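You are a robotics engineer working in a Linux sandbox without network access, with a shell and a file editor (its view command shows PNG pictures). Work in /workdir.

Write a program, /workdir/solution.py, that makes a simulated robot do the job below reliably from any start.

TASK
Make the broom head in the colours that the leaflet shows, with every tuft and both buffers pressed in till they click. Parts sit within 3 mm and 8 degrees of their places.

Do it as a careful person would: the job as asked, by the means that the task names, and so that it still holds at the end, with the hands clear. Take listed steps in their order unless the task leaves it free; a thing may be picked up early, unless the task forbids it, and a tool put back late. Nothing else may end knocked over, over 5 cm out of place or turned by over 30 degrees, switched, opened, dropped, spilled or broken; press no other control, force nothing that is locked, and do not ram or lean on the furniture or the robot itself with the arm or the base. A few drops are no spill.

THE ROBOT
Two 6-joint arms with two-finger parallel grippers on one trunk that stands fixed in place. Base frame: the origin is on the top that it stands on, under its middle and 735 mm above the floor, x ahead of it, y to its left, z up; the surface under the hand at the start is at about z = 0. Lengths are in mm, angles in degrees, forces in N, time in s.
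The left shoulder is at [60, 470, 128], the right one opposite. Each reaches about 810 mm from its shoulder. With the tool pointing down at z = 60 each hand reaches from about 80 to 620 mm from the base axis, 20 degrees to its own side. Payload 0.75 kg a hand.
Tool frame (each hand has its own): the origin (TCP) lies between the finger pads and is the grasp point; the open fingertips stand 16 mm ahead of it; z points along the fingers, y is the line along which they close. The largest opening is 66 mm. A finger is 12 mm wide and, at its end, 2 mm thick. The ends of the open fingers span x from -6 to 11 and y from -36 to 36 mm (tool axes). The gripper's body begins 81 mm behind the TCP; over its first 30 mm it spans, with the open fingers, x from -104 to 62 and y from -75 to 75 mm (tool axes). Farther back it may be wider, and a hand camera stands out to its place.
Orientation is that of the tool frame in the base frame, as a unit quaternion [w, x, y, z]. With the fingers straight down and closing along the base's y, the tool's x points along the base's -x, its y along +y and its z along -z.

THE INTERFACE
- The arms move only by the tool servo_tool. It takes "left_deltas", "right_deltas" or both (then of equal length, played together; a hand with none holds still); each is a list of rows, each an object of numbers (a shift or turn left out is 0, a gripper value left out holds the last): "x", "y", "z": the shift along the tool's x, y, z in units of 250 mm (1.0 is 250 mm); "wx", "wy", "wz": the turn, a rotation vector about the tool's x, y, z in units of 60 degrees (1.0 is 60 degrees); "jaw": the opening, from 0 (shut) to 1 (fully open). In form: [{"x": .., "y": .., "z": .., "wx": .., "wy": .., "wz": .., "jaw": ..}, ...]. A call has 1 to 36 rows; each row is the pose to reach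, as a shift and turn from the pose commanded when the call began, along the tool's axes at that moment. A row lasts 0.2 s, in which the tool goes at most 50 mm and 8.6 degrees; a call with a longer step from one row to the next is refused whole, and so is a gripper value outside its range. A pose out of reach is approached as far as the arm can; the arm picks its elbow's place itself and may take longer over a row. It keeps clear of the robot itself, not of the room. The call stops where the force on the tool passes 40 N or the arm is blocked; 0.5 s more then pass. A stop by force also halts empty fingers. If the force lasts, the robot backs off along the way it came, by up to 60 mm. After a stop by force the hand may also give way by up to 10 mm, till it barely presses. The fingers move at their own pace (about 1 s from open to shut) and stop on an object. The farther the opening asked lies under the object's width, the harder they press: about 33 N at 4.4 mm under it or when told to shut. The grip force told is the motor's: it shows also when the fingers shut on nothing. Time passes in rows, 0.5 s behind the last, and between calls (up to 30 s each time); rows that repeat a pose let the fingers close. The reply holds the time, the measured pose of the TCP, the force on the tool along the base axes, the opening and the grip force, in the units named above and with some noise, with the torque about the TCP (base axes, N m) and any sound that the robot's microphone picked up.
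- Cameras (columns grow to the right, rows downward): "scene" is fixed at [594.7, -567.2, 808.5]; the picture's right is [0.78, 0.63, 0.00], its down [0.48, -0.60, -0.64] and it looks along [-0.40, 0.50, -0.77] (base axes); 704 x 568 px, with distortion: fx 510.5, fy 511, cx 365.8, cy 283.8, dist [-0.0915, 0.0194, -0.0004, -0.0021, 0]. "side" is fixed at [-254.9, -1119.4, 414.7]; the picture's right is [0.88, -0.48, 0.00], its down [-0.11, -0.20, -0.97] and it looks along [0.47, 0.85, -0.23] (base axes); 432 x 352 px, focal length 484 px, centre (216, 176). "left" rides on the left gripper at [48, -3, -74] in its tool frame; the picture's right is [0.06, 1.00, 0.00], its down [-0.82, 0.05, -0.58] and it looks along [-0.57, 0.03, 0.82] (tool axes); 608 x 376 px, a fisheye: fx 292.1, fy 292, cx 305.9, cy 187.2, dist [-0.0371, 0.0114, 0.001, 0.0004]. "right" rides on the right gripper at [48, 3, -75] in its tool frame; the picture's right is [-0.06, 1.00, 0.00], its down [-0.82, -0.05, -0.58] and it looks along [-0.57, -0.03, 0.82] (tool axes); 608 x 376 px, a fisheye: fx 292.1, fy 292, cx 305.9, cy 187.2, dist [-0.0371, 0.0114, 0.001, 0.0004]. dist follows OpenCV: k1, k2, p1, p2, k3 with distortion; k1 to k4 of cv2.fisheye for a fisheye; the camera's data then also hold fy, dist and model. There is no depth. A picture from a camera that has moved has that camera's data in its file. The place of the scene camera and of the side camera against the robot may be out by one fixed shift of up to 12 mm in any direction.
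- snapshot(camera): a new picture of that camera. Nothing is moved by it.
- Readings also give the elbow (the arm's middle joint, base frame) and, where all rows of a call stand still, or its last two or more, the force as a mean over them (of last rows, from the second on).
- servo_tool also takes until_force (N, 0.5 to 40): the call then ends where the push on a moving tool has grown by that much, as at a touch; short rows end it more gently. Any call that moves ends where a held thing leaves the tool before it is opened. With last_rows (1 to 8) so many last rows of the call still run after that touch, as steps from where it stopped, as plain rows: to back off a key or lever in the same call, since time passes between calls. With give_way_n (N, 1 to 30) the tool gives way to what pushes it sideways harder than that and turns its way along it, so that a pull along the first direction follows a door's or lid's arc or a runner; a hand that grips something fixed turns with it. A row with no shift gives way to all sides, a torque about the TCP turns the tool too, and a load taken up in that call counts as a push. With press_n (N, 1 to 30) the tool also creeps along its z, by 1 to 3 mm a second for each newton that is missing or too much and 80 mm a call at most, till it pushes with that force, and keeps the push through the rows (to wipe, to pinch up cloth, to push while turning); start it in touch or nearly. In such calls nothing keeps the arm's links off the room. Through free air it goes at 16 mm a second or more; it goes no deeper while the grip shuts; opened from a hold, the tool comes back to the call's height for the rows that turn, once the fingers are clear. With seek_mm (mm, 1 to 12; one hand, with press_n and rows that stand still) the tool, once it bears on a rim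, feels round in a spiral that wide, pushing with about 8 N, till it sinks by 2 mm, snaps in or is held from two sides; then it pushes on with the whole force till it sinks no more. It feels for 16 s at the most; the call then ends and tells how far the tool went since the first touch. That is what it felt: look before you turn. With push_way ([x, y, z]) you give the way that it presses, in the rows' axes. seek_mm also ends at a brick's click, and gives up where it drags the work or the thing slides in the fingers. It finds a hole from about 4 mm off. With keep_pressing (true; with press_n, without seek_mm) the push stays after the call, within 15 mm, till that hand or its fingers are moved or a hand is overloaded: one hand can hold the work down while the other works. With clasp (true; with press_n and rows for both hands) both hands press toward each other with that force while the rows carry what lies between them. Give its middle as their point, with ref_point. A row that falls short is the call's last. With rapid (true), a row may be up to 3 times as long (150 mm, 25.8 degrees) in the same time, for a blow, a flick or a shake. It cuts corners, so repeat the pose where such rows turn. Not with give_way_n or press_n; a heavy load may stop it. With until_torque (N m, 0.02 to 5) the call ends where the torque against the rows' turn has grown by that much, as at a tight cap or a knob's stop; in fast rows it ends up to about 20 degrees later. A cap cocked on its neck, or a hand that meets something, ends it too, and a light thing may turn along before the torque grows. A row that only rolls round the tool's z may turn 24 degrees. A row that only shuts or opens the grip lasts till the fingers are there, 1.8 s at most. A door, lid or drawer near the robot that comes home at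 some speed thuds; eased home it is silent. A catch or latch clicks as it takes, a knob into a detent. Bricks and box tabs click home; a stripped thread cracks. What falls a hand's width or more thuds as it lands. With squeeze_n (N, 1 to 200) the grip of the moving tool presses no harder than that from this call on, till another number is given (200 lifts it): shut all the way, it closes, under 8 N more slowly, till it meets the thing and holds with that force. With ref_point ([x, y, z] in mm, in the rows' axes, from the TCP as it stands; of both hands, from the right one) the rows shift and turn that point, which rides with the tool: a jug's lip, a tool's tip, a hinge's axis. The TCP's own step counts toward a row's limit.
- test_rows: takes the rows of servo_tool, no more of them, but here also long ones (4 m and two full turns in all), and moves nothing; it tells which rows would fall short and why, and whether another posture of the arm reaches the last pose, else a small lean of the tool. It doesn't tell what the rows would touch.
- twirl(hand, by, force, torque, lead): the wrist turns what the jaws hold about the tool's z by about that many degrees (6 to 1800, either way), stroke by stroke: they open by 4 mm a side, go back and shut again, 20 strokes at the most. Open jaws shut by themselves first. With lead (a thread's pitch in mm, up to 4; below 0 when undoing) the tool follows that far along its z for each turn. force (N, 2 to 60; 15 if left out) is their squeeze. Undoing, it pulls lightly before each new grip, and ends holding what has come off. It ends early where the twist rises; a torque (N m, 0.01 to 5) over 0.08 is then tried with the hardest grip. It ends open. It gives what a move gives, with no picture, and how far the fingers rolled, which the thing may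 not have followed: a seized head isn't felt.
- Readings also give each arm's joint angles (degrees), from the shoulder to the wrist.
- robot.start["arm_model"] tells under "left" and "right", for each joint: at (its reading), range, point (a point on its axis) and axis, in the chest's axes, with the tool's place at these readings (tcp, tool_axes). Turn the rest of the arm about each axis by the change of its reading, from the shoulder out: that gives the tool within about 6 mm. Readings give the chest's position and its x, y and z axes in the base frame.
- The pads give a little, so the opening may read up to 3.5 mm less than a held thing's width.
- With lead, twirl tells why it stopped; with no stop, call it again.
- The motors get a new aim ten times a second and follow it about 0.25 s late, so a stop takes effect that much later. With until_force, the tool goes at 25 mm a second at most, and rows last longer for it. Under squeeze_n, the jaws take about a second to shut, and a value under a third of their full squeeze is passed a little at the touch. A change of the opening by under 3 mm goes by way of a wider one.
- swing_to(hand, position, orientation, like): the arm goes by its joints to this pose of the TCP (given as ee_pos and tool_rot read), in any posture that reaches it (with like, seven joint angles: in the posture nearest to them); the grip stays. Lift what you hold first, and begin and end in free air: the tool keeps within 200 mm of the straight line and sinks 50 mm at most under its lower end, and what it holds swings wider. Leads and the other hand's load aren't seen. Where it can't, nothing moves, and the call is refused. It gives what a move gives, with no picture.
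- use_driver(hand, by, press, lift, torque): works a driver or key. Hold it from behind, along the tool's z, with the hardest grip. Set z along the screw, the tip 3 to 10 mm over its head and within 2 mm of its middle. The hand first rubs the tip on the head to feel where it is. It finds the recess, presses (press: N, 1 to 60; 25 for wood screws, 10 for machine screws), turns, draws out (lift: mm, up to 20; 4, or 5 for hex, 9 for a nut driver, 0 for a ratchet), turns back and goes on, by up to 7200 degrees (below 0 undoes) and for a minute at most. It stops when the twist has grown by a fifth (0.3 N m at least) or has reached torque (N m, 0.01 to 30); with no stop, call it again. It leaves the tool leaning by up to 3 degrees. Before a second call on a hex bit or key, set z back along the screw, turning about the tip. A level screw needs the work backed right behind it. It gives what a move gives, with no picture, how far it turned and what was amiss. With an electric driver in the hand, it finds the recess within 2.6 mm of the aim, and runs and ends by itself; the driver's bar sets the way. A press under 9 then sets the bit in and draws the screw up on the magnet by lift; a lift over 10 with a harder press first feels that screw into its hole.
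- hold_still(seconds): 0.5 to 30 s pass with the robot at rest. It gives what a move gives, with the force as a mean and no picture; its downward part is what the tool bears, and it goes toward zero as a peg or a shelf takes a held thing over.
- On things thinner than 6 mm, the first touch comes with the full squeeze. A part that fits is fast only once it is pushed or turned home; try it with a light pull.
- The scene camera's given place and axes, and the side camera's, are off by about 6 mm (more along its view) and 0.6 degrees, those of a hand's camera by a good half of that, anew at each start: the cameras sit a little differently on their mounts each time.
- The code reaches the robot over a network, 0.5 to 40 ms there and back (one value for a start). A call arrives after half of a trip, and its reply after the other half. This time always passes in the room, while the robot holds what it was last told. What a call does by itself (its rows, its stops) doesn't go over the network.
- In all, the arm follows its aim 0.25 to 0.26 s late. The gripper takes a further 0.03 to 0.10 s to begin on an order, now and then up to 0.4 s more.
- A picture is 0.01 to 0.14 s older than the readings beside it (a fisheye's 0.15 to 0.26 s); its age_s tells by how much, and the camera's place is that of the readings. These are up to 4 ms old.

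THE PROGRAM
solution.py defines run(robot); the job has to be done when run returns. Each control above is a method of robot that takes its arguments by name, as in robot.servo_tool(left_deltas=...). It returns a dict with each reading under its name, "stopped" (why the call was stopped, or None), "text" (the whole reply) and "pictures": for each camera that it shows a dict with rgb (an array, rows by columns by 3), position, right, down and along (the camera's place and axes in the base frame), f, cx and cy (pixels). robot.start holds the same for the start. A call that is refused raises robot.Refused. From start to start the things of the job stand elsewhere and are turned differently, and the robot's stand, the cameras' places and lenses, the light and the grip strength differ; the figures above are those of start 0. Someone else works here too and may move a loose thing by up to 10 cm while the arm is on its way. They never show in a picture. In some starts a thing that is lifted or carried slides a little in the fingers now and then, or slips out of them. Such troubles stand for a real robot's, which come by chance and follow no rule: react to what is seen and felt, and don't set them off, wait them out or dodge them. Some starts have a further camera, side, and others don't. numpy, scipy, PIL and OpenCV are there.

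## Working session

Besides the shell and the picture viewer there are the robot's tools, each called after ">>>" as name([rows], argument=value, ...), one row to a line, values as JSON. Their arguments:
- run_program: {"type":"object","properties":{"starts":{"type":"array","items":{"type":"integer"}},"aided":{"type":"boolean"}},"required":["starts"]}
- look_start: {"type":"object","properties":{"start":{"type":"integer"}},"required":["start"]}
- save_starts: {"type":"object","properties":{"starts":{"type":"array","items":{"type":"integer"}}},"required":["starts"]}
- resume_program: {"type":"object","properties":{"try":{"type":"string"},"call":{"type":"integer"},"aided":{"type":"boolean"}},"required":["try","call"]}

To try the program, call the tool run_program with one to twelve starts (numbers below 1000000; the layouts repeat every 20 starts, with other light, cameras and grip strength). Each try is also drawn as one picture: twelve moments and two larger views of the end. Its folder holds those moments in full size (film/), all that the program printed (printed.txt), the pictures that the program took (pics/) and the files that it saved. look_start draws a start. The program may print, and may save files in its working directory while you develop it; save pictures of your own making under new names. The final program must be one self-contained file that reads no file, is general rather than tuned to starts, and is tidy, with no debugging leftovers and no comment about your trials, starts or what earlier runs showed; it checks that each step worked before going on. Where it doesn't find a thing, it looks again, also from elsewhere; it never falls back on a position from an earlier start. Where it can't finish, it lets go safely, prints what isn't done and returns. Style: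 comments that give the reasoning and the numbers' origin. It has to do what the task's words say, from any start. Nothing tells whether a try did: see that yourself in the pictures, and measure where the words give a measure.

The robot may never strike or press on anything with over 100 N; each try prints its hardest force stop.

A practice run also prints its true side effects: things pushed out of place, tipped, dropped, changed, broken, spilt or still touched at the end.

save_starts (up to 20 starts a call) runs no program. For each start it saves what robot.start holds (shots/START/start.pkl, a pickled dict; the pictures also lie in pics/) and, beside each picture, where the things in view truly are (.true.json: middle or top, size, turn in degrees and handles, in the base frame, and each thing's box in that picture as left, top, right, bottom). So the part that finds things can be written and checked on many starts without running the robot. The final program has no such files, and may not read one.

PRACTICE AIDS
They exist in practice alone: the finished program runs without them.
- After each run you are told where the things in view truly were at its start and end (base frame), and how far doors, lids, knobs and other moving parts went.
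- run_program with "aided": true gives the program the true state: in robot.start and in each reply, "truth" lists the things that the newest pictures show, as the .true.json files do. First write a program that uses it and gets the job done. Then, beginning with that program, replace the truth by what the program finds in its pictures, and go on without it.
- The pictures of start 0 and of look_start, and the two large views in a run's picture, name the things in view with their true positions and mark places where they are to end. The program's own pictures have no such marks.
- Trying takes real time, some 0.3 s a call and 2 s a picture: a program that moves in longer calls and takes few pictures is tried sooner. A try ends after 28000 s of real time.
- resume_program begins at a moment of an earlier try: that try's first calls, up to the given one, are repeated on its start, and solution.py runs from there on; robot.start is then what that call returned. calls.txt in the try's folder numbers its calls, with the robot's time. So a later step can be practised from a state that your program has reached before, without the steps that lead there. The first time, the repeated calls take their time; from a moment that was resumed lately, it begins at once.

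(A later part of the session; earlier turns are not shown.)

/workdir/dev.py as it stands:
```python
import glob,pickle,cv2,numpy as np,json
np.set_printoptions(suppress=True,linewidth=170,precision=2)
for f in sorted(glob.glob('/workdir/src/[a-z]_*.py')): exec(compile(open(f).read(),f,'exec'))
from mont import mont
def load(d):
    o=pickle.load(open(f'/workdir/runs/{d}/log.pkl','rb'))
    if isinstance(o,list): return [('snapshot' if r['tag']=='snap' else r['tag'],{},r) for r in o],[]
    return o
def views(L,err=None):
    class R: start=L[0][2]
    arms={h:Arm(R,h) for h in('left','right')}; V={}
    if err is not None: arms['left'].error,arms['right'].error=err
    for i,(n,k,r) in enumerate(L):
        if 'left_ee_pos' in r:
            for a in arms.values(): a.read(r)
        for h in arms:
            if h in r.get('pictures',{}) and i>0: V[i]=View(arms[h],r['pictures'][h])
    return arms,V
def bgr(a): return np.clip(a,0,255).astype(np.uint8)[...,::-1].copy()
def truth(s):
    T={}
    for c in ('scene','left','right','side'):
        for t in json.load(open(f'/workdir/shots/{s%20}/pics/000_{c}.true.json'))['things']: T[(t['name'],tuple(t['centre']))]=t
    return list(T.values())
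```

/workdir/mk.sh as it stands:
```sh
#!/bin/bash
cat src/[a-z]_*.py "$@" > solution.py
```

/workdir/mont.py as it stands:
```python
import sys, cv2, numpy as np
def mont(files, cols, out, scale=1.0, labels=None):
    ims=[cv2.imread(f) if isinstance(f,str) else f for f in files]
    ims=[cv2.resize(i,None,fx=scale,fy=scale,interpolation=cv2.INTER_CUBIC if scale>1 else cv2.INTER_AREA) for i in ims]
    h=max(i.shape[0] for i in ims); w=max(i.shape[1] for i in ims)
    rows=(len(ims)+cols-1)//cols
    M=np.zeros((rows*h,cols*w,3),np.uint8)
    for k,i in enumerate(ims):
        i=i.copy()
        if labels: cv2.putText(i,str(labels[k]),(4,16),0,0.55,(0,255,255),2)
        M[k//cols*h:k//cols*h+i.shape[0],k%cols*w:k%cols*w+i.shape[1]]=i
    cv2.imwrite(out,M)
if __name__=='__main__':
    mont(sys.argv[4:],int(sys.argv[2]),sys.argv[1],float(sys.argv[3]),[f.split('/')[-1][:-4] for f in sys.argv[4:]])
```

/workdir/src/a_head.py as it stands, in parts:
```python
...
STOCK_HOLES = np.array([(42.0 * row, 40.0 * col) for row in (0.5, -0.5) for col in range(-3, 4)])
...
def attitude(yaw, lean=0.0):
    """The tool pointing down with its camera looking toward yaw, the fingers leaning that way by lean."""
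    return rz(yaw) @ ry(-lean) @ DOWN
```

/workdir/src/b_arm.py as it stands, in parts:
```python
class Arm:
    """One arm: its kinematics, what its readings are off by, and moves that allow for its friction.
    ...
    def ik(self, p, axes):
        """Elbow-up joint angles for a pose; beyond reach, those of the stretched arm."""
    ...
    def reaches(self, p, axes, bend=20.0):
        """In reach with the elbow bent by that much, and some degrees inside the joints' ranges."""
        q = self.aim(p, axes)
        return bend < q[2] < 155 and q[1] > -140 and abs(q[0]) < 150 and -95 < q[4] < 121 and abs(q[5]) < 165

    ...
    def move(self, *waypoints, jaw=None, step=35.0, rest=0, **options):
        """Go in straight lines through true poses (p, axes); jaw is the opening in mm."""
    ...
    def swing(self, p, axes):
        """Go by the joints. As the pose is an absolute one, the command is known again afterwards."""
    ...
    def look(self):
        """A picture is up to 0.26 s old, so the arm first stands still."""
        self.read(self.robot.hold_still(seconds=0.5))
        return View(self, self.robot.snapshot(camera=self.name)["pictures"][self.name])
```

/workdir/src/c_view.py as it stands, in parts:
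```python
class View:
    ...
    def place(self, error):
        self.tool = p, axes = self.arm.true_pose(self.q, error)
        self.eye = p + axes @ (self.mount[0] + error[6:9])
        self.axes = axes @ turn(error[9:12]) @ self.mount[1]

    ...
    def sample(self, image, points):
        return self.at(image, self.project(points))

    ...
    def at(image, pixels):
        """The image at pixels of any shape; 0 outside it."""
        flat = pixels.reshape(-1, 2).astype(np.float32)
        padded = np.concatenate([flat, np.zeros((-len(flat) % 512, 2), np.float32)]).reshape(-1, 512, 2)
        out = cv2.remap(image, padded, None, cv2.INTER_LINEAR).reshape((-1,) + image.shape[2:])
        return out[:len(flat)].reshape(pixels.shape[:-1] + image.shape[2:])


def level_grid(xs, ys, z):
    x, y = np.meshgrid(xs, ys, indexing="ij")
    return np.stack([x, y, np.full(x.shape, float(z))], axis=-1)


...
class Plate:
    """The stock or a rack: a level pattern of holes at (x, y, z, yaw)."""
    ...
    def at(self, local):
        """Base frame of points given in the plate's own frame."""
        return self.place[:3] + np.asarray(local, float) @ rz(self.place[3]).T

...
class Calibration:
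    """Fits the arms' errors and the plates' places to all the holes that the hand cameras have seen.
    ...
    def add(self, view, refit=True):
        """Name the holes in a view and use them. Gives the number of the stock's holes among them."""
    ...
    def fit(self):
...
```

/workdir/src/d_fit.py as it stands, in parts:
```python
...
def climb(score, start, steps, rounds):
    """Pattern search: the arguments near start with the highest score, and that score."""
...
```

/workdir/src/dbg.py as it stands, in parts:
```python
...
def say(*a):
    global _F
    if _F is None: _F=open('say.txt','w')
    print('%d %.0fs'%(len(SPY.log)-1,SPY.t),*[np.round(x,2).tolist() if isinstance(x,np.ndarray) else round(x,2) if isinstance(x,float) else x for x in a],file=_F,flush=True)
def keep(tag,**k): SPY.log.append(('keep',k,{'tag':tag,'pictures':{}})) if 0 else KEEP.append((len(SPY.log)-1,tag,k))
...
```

```bash
cd /workdir
python3 - <<'E'
from dev import *
L,K=load('005_start0')
arms,V=views(L,K[0][2]['err'])
mont([bgr(V[i].rgb) for i in (5,8,11,14,17,20,36,39)],2,'v/a.png',1.0,[5,8,11,14,17,20,36,39])
print(arms['left'].links, arms['left'].shoulder)
E
```

```text
[305.9  300.06 199.75] [ 59.81 470.22 128.  ]
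```

View /workdir/v/a.png

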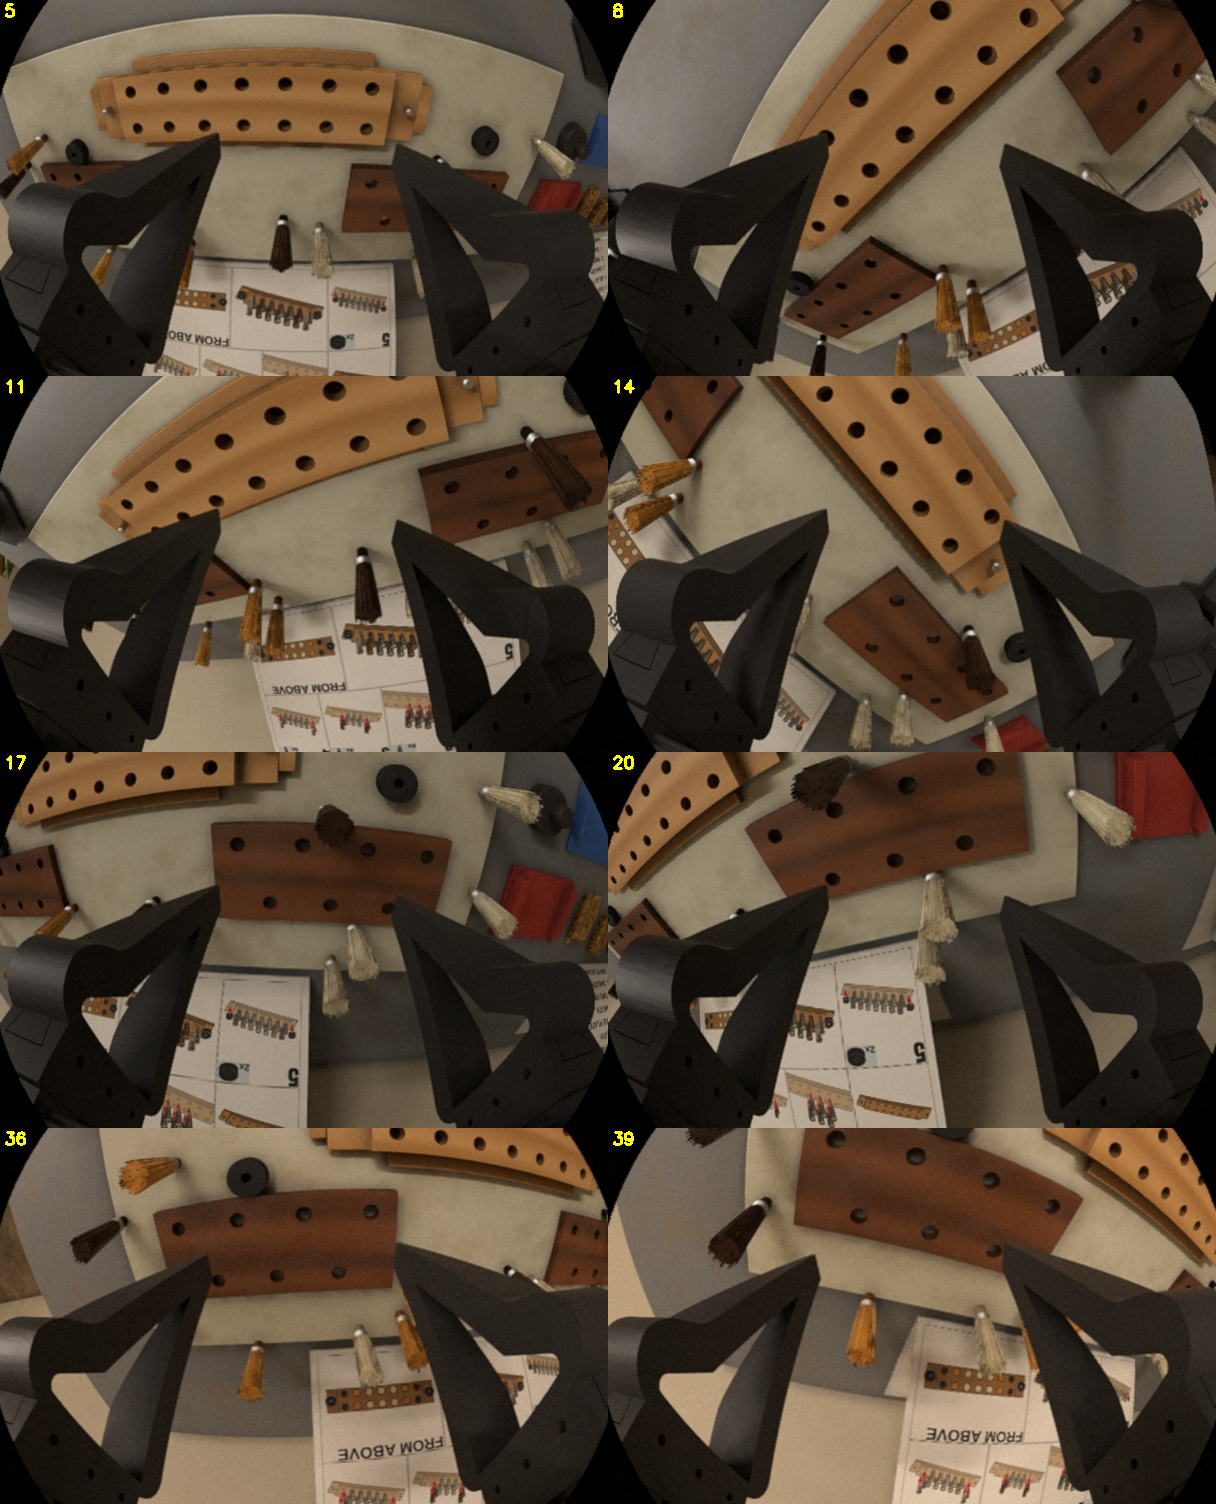

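```bash
cd /workdir && python3 - <<'E'
from dev import *
L,K=load('005_start0')
arms,V=views(L,K[0][2]['err'])
mont([bgr(V[i].rgb) for i in (43,49)],2,'v/a.png',1.0,[43,49])
ims=[cv2.imread(f'shots/{s}/pics/000_scene.png') for s in (0,2,5,9,13,16)]
mont(ims,3,'v/b.png',0.7,[0,2,5,9,13,16])
E
```

```text
(no output)
```

View /workdir/v/a.png

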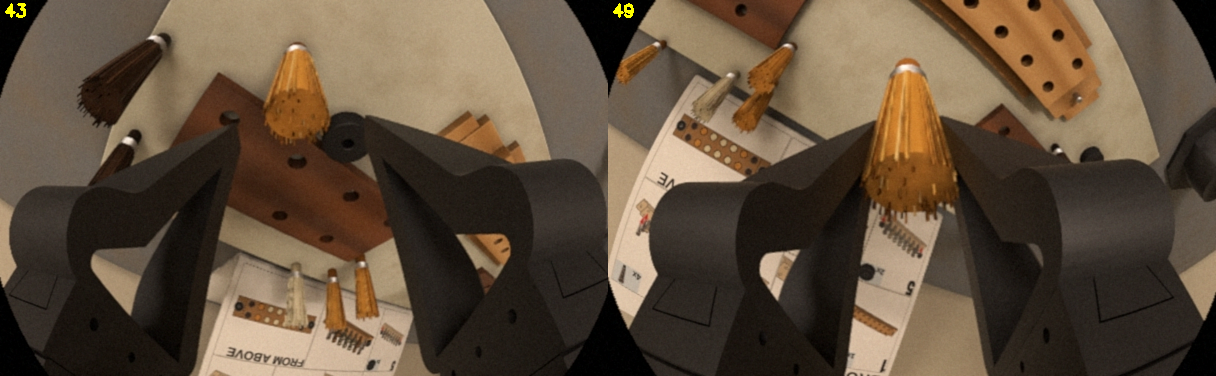

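View /workdir/v/b.png

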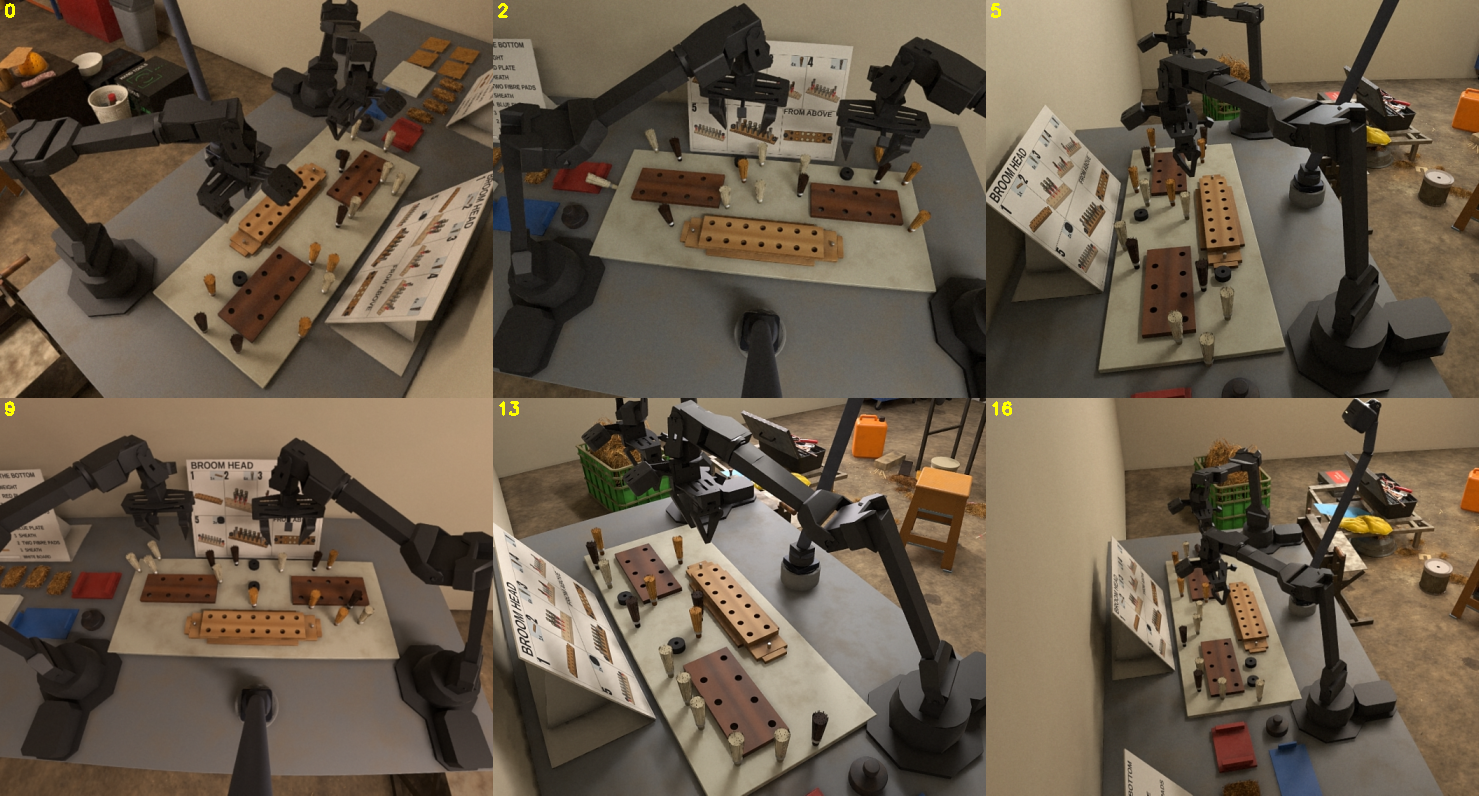

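```bash
cd /workdir && cat > m1.py <<'E'
from dev import *
L,K=load('005_start0')
arms,V=views(L,K[0][2]['err']); st=Plate(STOCK_HOLES,K[0][2]['plates'][0])
ids=[5,8,11,14,17,20,24,27,30,33,36,39]
masks={}
for h in arms:
    mx=np.max([cv2.GaussianBlur(V[i].rgb,(0,0),1).max(2) for i in ids if V[i].arm.name==h],0)
    sd=np.std([cv2.GaussianBlur(V[i].rgb,(0,0),1).mean(2) for i in ids if V[i].arm.name==h],0)
    masks[h]=cv2.erode(((sd>12)).astype(np.float32),np.ones((5,5)))
def warp(x0,slope,yaw=0,res=2.):
    s,y=np.meshgrid(np.arange(330,-30,-res),np.arange(260,-260,-res),indexing='ij')
    a=np.radians(slope); P=st.at(np.stack([x0+s*np.cos(a)+y*np.radians(yaw),y,-35.4+12+s*np.sin(a)],-1))
    return [(V[i].sample(V[i].rgb,P),V[i].sample(masks[V[i].arm.name],P)) for i in ids]
def score(v):
    W=warp(*v,res=3.); H=[]
    for im,m in W:
        g=im.mean(2); H.append((cv2.GaussianBlur(g,(0,0),1)-cv2.GaussianBlur(g,(0,0),4))*(cv2.erode(m,np.ones((9,9)))>.9))
    H=np.array(H); return ((H.sum(0))**2).sum()/(H**2).sum()
best=max(((score((x,s)),x,s) for x in range(230,300,8) for s in range(40,76,5))); print(best)
v,_=climb(score,[best[1],best[2],0],[4,2,1],3); print(v,_)
W=warp(*v,res=1.)
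A=np.array([np.where(m[...,None]>.9,im,np.nan) for im,m in W]); med=np.nan_to_num(np.nanmedian(A,0))
cv2.imwrite('v/a.png',cv2.resize(bgr(med),None,fx=2.4,fy=2.4,interpolation=cv2.INTER_CUBIC))
# ortho of stock end at several heights
out=[]
for z in (22,26,30,34,38,42):
    P=st.at(level_grid(np.arange(50,-50,-.5),np.arange(200,110,-.5),z-35.4))
    A=np.array([np.where(V[i].sample(masks[V[i].arm.name],P)[...,None]>.9,V[i].sample(V[i].rgb,P),np.nan) for i in ids]); out.append(bgr(np.nan_to_num(np.nanmean(A,0))))
mont(out,6,'v/b.png',1.3,[22,26,30,34,38,42])
E
python3 m1.py 2>/dev/null
```

```text
(np.float32(3.7323325), 270, 60)
[274.   60.   -0.5] 3.8247163
```

View /workdir/v/a.png

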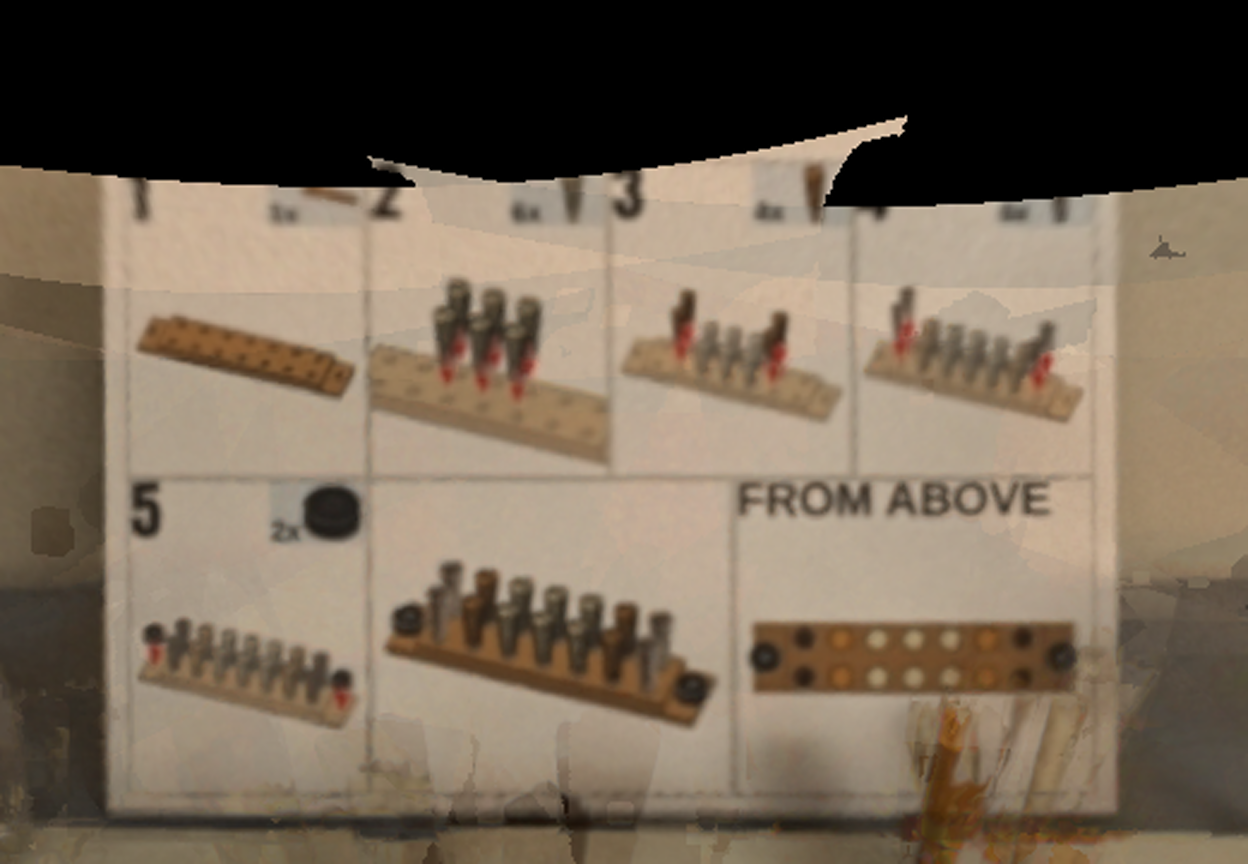

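View /workdir/v/b.png

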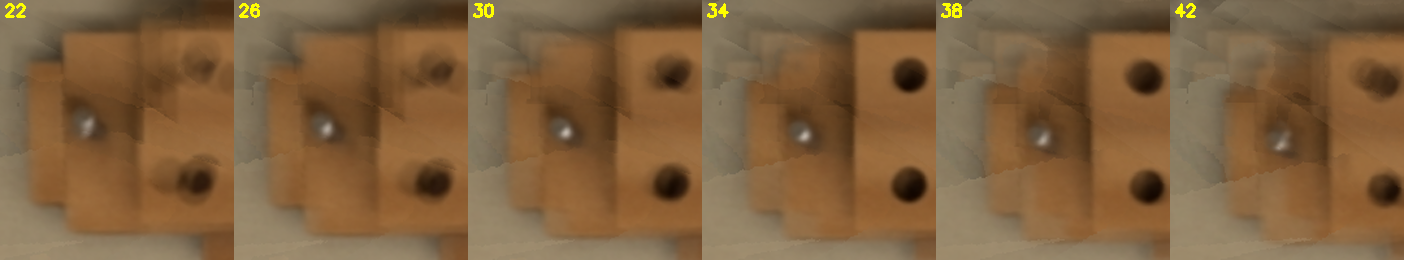

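```bash
cd /workdir
cat > m2.py <<'E'
from dev import *
import copy,itertools
L,K=load('005_start0')
arms,V=views(L,K[0][2]['err'])
ids=[5,8,11,14,17,20]
sd=np.std([cv2.GaussianBlur(V[i].rgb,(0,0),1).mean(2) for i in ids],0)
mask=cv2.erode(cv2.morphologyEx((sd>12).astype(np.float32),cv2.MORPH_CLOSE,np.ones((5,5))),np.ones((7,7)))
a=arms['left']; a.error=np.zeros(14); v=V[5]
G=level_grid(np.arange(170,561,15.),np.arange(-520,521,20.),12)
def cover(x,y,z,yaw,lean):
    R=attitude(yaw,lean); p=np.array([x,y,z],float)
    if not a.reaches(p,R,25): return None
    v.q=a.ik(p,R); v.place(a.error)
    ok=np.all([v.sample(mask,G+[0,0,h])>.9 for h in(0,40,80)],0); d=G+[0,0,40]-v.eye; r=np.linalg.norm(d,axis=2)
    ob=np.degrees(np.arccos(-d[...,2]/r))
    return ok*np.clip((ob-5)/12,0,1)*np.clip((480-r)/150,0,1)
def total(P):
    C=[cover(*p) for p in P]; print([p for p,c in zip(P,C) if c is None]); C=np.sum([c for c in C if c is not None],0); return C+C[:,::-1]
def show(C): print('\n'.join(' '.join('%2d'%round(c) for c in row[26::2]) for row in C[::-3]), 'min',C.min().round(1),'mean',C.mean().round(1))
for name,P in dict(
 A=[(x,y,220,0,-10) for x in(180,280,380) for y in(60,200,340,480)],
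 B=[(x,y,220,yaw,0) for x,yaw in((170,0),(270,0),(380,0)) for y in(60,200,340,480)],
 C=[(x,y,240,yaw,0) for x,yaw in((180,0),(330,0),(360,-90)) for y in(60,200,340,480)],
 D=[(x,y,240,yaw,0) for x,yaw in((200,-45),(330,30),(400,-100)) for y in(60,200,340,480)],
 E=[(x,y,240,yaw,0) for x,yaw in((200,0),(340,-30),(380,-90)) for y in(70,190,310,430,550)],
 F=[(x,y,240,yaw,5) for x,yaw in((200,0),(340,0),(380,-90)) for y in(70,190,310,430,550)],
 ).items(): print(name); show(total(P))
E
python3 m2.py
```

```text
A
[(380, 60, 220, 0, -10)]
 1  1  1  2  2  2  3  3  3  2  3  3  2  2
 2  2  2  3  3  3  3  4  3  2  4  4  3  2
 3  3  3  4  3  3  3  4  4  4  5  3  3  2
 6  5  3  4  5  4  4  5  4  5  5  5  4  4
 3  4  3  6  3  3  3  5  5  4  7  4  4  3
 9  6  5  7  6  4  6  8  6  5  7  5  4  4
 5  4  2  6  3  3  5  5  5  3  6  5  4  5
 5  5  4  6  4  3  5  4  5  4  4  4  2  3
 5  5  4  7  6  5  7  6  4  4  7  5  4  5 min 1.0 mean 4.0
B
[(380, 60, 220, 0, 0)]
 1  1  1  2  2  2  3  3  3  1  3  3  2  2
 1  1  1  2  2  1  2  2  2  2  3  3  1  2
 3  3  3  4  3  3  3  3  3  3  3  3  3  3
 2  5  3  4  6  4  6  4  5  5  5  6  4  4
 4  4  4  6  4  3  4  6  4  4  7  5  4  3
 5  6  5  5  5  4  7  5  5  5  6  5  3  5
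 3  5  4  5  3  5  4  4  5  4  6  4  4  3
 8  5  5  6  6  5  7  7  5  4  5  4  3  4
 5  5  4  4  4  5  6  5  6  5  4  4  4  3 min 0.6 mean 3.9
C
[(360, 60, 240, -90, 0)]
 1  1  1  2  2  2  2  3  2  2  3  3  2  2
 2  2  1  1  3  1  3  4  3  1  2  3  1  2
 2  3  1  3  3  2  2  3  4  2  4  3  2  1
 5  4  4  5  5  4  4  5  4  5  4  4  3  3
 4  5  5  7  6  5  6  5  6  4  6  5  4  3
 6  7  6  5  6  6  7  7  5  4  5  5  3  2
 5  5  7  8  5  5  7  5  4  6  6  3  3  4
 4  2  4  3  4  4  5  5  3  6  4  4  4  4
 3  4  4  4  4  4  5  3  5  4  4  4  2  3 min 0.3 mean 3.9
D
[(400, 60, 240, -100, 0)]
 0  0  1  2  2  3  3  2  2  2  2  2  2  2
 0  1  2  3  3  4  2  2  3  1  3  2  3  2
 3  3  4  3  3  7  5  4  4  3  2  2  3  3
 7  6  6  6  6  6  6  5  5  5  4  3  3  2
 7  6  6  8  8  5  6  7  6  4  4  5  3  2
 6  5  4  6  7  5  5  7  6  4  5  5  3  3
 5  4  6  4  6  6  7  7  5  6  5  6  5  5
 3  2  2  3  5  4  3  4  5  4  4  4  4  3
 2  1  1  1  2  2  2  4  3  2  3  4  2  2 min 0.0 mean 3.8
E
[(380, 70, 240, -90, 0)]
 2  2  2  2  2  3  3  4  3  4  4  3  3  3
 2  4  4  2  4  5  3  4  5  3  4  4  2  3
 4  5  6  3  5  7  5  6  7  5  6  7  3  4
 5  4  5  6  6  6  7  7  7  7  6  6  6  5
 4  4  3  5  5  3  6  6  4  6  6  3  5  6
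 4  5  2  5  6  3  5  6  3  5  6  2  4  5
 8  6  5  6  6  4  6  6  5  6  5  4  4  4
 7  5  5  7  5  6  8  6  6  7  5  6  7  4
 5  6  6  5  7  7  6  6  6  5  5  4  4  4 min 1.4 mean 4.8
F
[]
 3  2  2  3  2  2  3  2  2  3  2  2  3  2
 2  3  2  3  4  2  3  3  2  3  3  1  3  3
 5  5  4  5  6  4  4  6  3  4  5  2  3  4
 8  6  5  7  5  5  7  5  5  7  5  4  6  4
 7  8  6  6  8  6  6  8  6  5  7  5  5  6
 9  9  7  9  9  7  8  8  6  7  7  5  5  6
 9  7  7  8  7  6  8  7  6  8  6  4  6  4
 7  5  5  6  5  5  6  6  5  5  5  5  5  4
 7  5  5  6  5  5  6  5  5  5  4  5  4  3 min 0.6 mean 5.1
```

```bash
cd /workdir && sed -i '/^for name,P in dict(/,$d' m2.py && cat >> m2.py <<'E'
if __name__=='__main__':
    cand={}
    for p in itertools.product(range(180,481,50),range(40,561,60),(220,270),(-135,-90,-45,0,45,90,135),(-20,0,15)):
        if p[0]>440 and p[1]<330: continue
        c=cover(*p)
        if c is not None: cand[p]=c+c[:,::-1]
    print(len(cand)); keys=list(cand); A=np.array([cand[k] for k in keys])
    C=0*A[0]; sel=[]
    for n in range(14):
        k=np.exp(-(C+A)/2).sum((1,2)).argmin(); sel.append(k); C=C+A[k]
    for it in range(3):
        for i in range(len(sel)):
            C=C-A[sel[i]]; sel[i]=np.exp(-(C+A)/2).sum((1,2)).argmin(); C=C+A[sel[i]]
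    print(sorted(keys[k] for k in sel)); show(C)
E
python3 m2.py
```

```text
2075
[(280, 40, 220, 0, -20), (280, 160, 220, 0, -20), (280, 220, 220, -45, -20), (280, 220, 220, 0, -20), (280, 340, 220, 0, -20), (330, 100, 220, 0, -20), (330, 220, 220, 0, -20), (330, 280, 220, 45, -20), (380, 220, 220, -45, -20), (380, 220, 220, 0, -20), (380, 400, 270, -90, -20), (430, 280, 220, 45, -20), (430, 280, 220, 90, -20), (480, 400, 270, -90, -20)]
 4  4  5  5  5  6  5  3  4  4  4  4  3  4
 7  5  6  7  9 10  8  6  7  6  6  6  5  3
 7  6  8  9 10 10  7  8  7  7  7  6  6  3
 6  6  6  7 10 10  7  8  7  8  7  6  6  4
 4  4  6  7  7  8  6  7  7  6  7  6  5  4
 4  4  3  7  6  6  8  8  6  7  8  6  5  4
 8  5  6  7  7  9  7  9  8  7  7  6  6  5
 7  9  7  7  9  8  7  9  8  8  7  6  5  5
 9  7  6  8  9  6  7  6  7  7  6  7  5  4 min 2.7 mean 6.5
```

```bash
cd /workdir && cat > m3.py <<'E'
from m2 import *
for name,P in dict(
 G=[(260,y,220,0,-20) for y in(50,160,270,380,490)]+[(370,y,220,yaw,-20) for y,yaw in((490,-45),(380,0),(270,-45),(190,0))]+[(330,110,220,0,-20),(420,270,220,45,-20),(430,280,220,90,-20),(460,400,260,-90,-20)],
 H=[(270,y,220,0,-20) for y in(50,160,270,380,490)]+[(380,y,220,-45,-20) for y in(520,420,320,220)]+[(330,110,220,0,-20),(380,200,220,30,-20),(430,280,220,45,-20),(450,380,220,60,-20)],
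 ).items(): print(name); show(total(P))
E
python3 m3.py
```

```text
G
[]
 3  2  3  4  4  4  4  4  5  3  4  5  3  3
 5  4  4  6  5  7  7  8  6  6  7  7  7  4
 3  6  5  6  7  9  6  7  4  8  8  7  7  5
 2  4  4  5  8  6  4  6  5  8  8  5  5  5
 2  4  4  3  5  5  6  3  6  6  5  5  6  4
 6  3  3  3  3  5  7  5  6  6  4  7  5  4
 7  6  5  5  7  8  8  8  8  6  6  8  6  4
 7  6  5  6  6  6  7  6  8  6  7  6  5  4
 3  4  4  5  6  6  8  6  6  6  5  7  5  3 min 1.5 mean 5.5
H
[]
 3  3  3  3  3  5  5  4  4  4  4  4  4  3
 6  6  6  5  6  8  7  7  8  7  7  7  6  5
 4  7  8  7  7  8  7  8  7  7  9  7  6  7
 4  5  6  6  8  7  5  7  8  7  7  7  6  5
 4  5  5  3  2  3  3  3  5  4  5  3  4  2
 2  2  2  2  1  2  5  4  5  4  4  3  2  2
 5  3  3  5  5  6  5  6  8  8  6  7  4  3
 5  6  4  7  6  5  6  7 10  8  8  6  6  5
 6  4  6  6  5  6  7  7  7  8  7  7  6  4 min 0.4 mean 5.5
```

```bash
cd /workdir && cat > e6.py <<'E'
STATIONS=[(280,40,220,0),(330,100,220,0),(280,160,220,0),(280,220,220,-45),(380,220,220,-45),(380,220,220,0),(300,230,220,0),(330,280,220,45),(430,280,220,45),(430,280,220,90),(280,340,220,0),(280,460,220,0),(380,400,270,-90),(480,400,270,-90)]
def run(robot):
    arms=[Arm(robot,'left'),Arm(robot,'right')]; cal=Calibration(arms)
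    for a in arms: a.swing(np.array([300,a.side*450,280.]),attitude(0))
    for a in arms:
        a.move((np.array([215,a.side*20,215.]),attitude(0))); n=cal.add(a.look()); say(a.name,n,cal.stock.place)
        c=cal.stock.place[:3]
        for dx,dy,z,yaw,lean in((0,30,150,-50,0),(-20,60,150,-30,20),(10,60,170,50,-10),(70,200,200,0,0),(100,260,170,-20,10)):
            a.move((np.array([c[0]+dx,c[1]+a.side*dy,z]),attitude(a.side*yaw,lean))); n=cal.add(a.look()); say(a.name,n,len(cal.racks))
        for x,y,z,yaw in STATIONS:
            a.move((np.array([x,a.side*y,z]),attitude(a.side*yaw,-20))); cal.add(a.look(),refit=False)
        cal.fit(); say(a.error,cal.stock.place,[r.place for r in cal.racks])
        a.move((np.array([300,a.side*450,280.]),attitude(0)))
    keep('cal',err=[a.error for a in arms],plates=[p.place for p in cal.plates])
E
./mk.sh e6.py src/dbg.py
```

```text
(no output)
```

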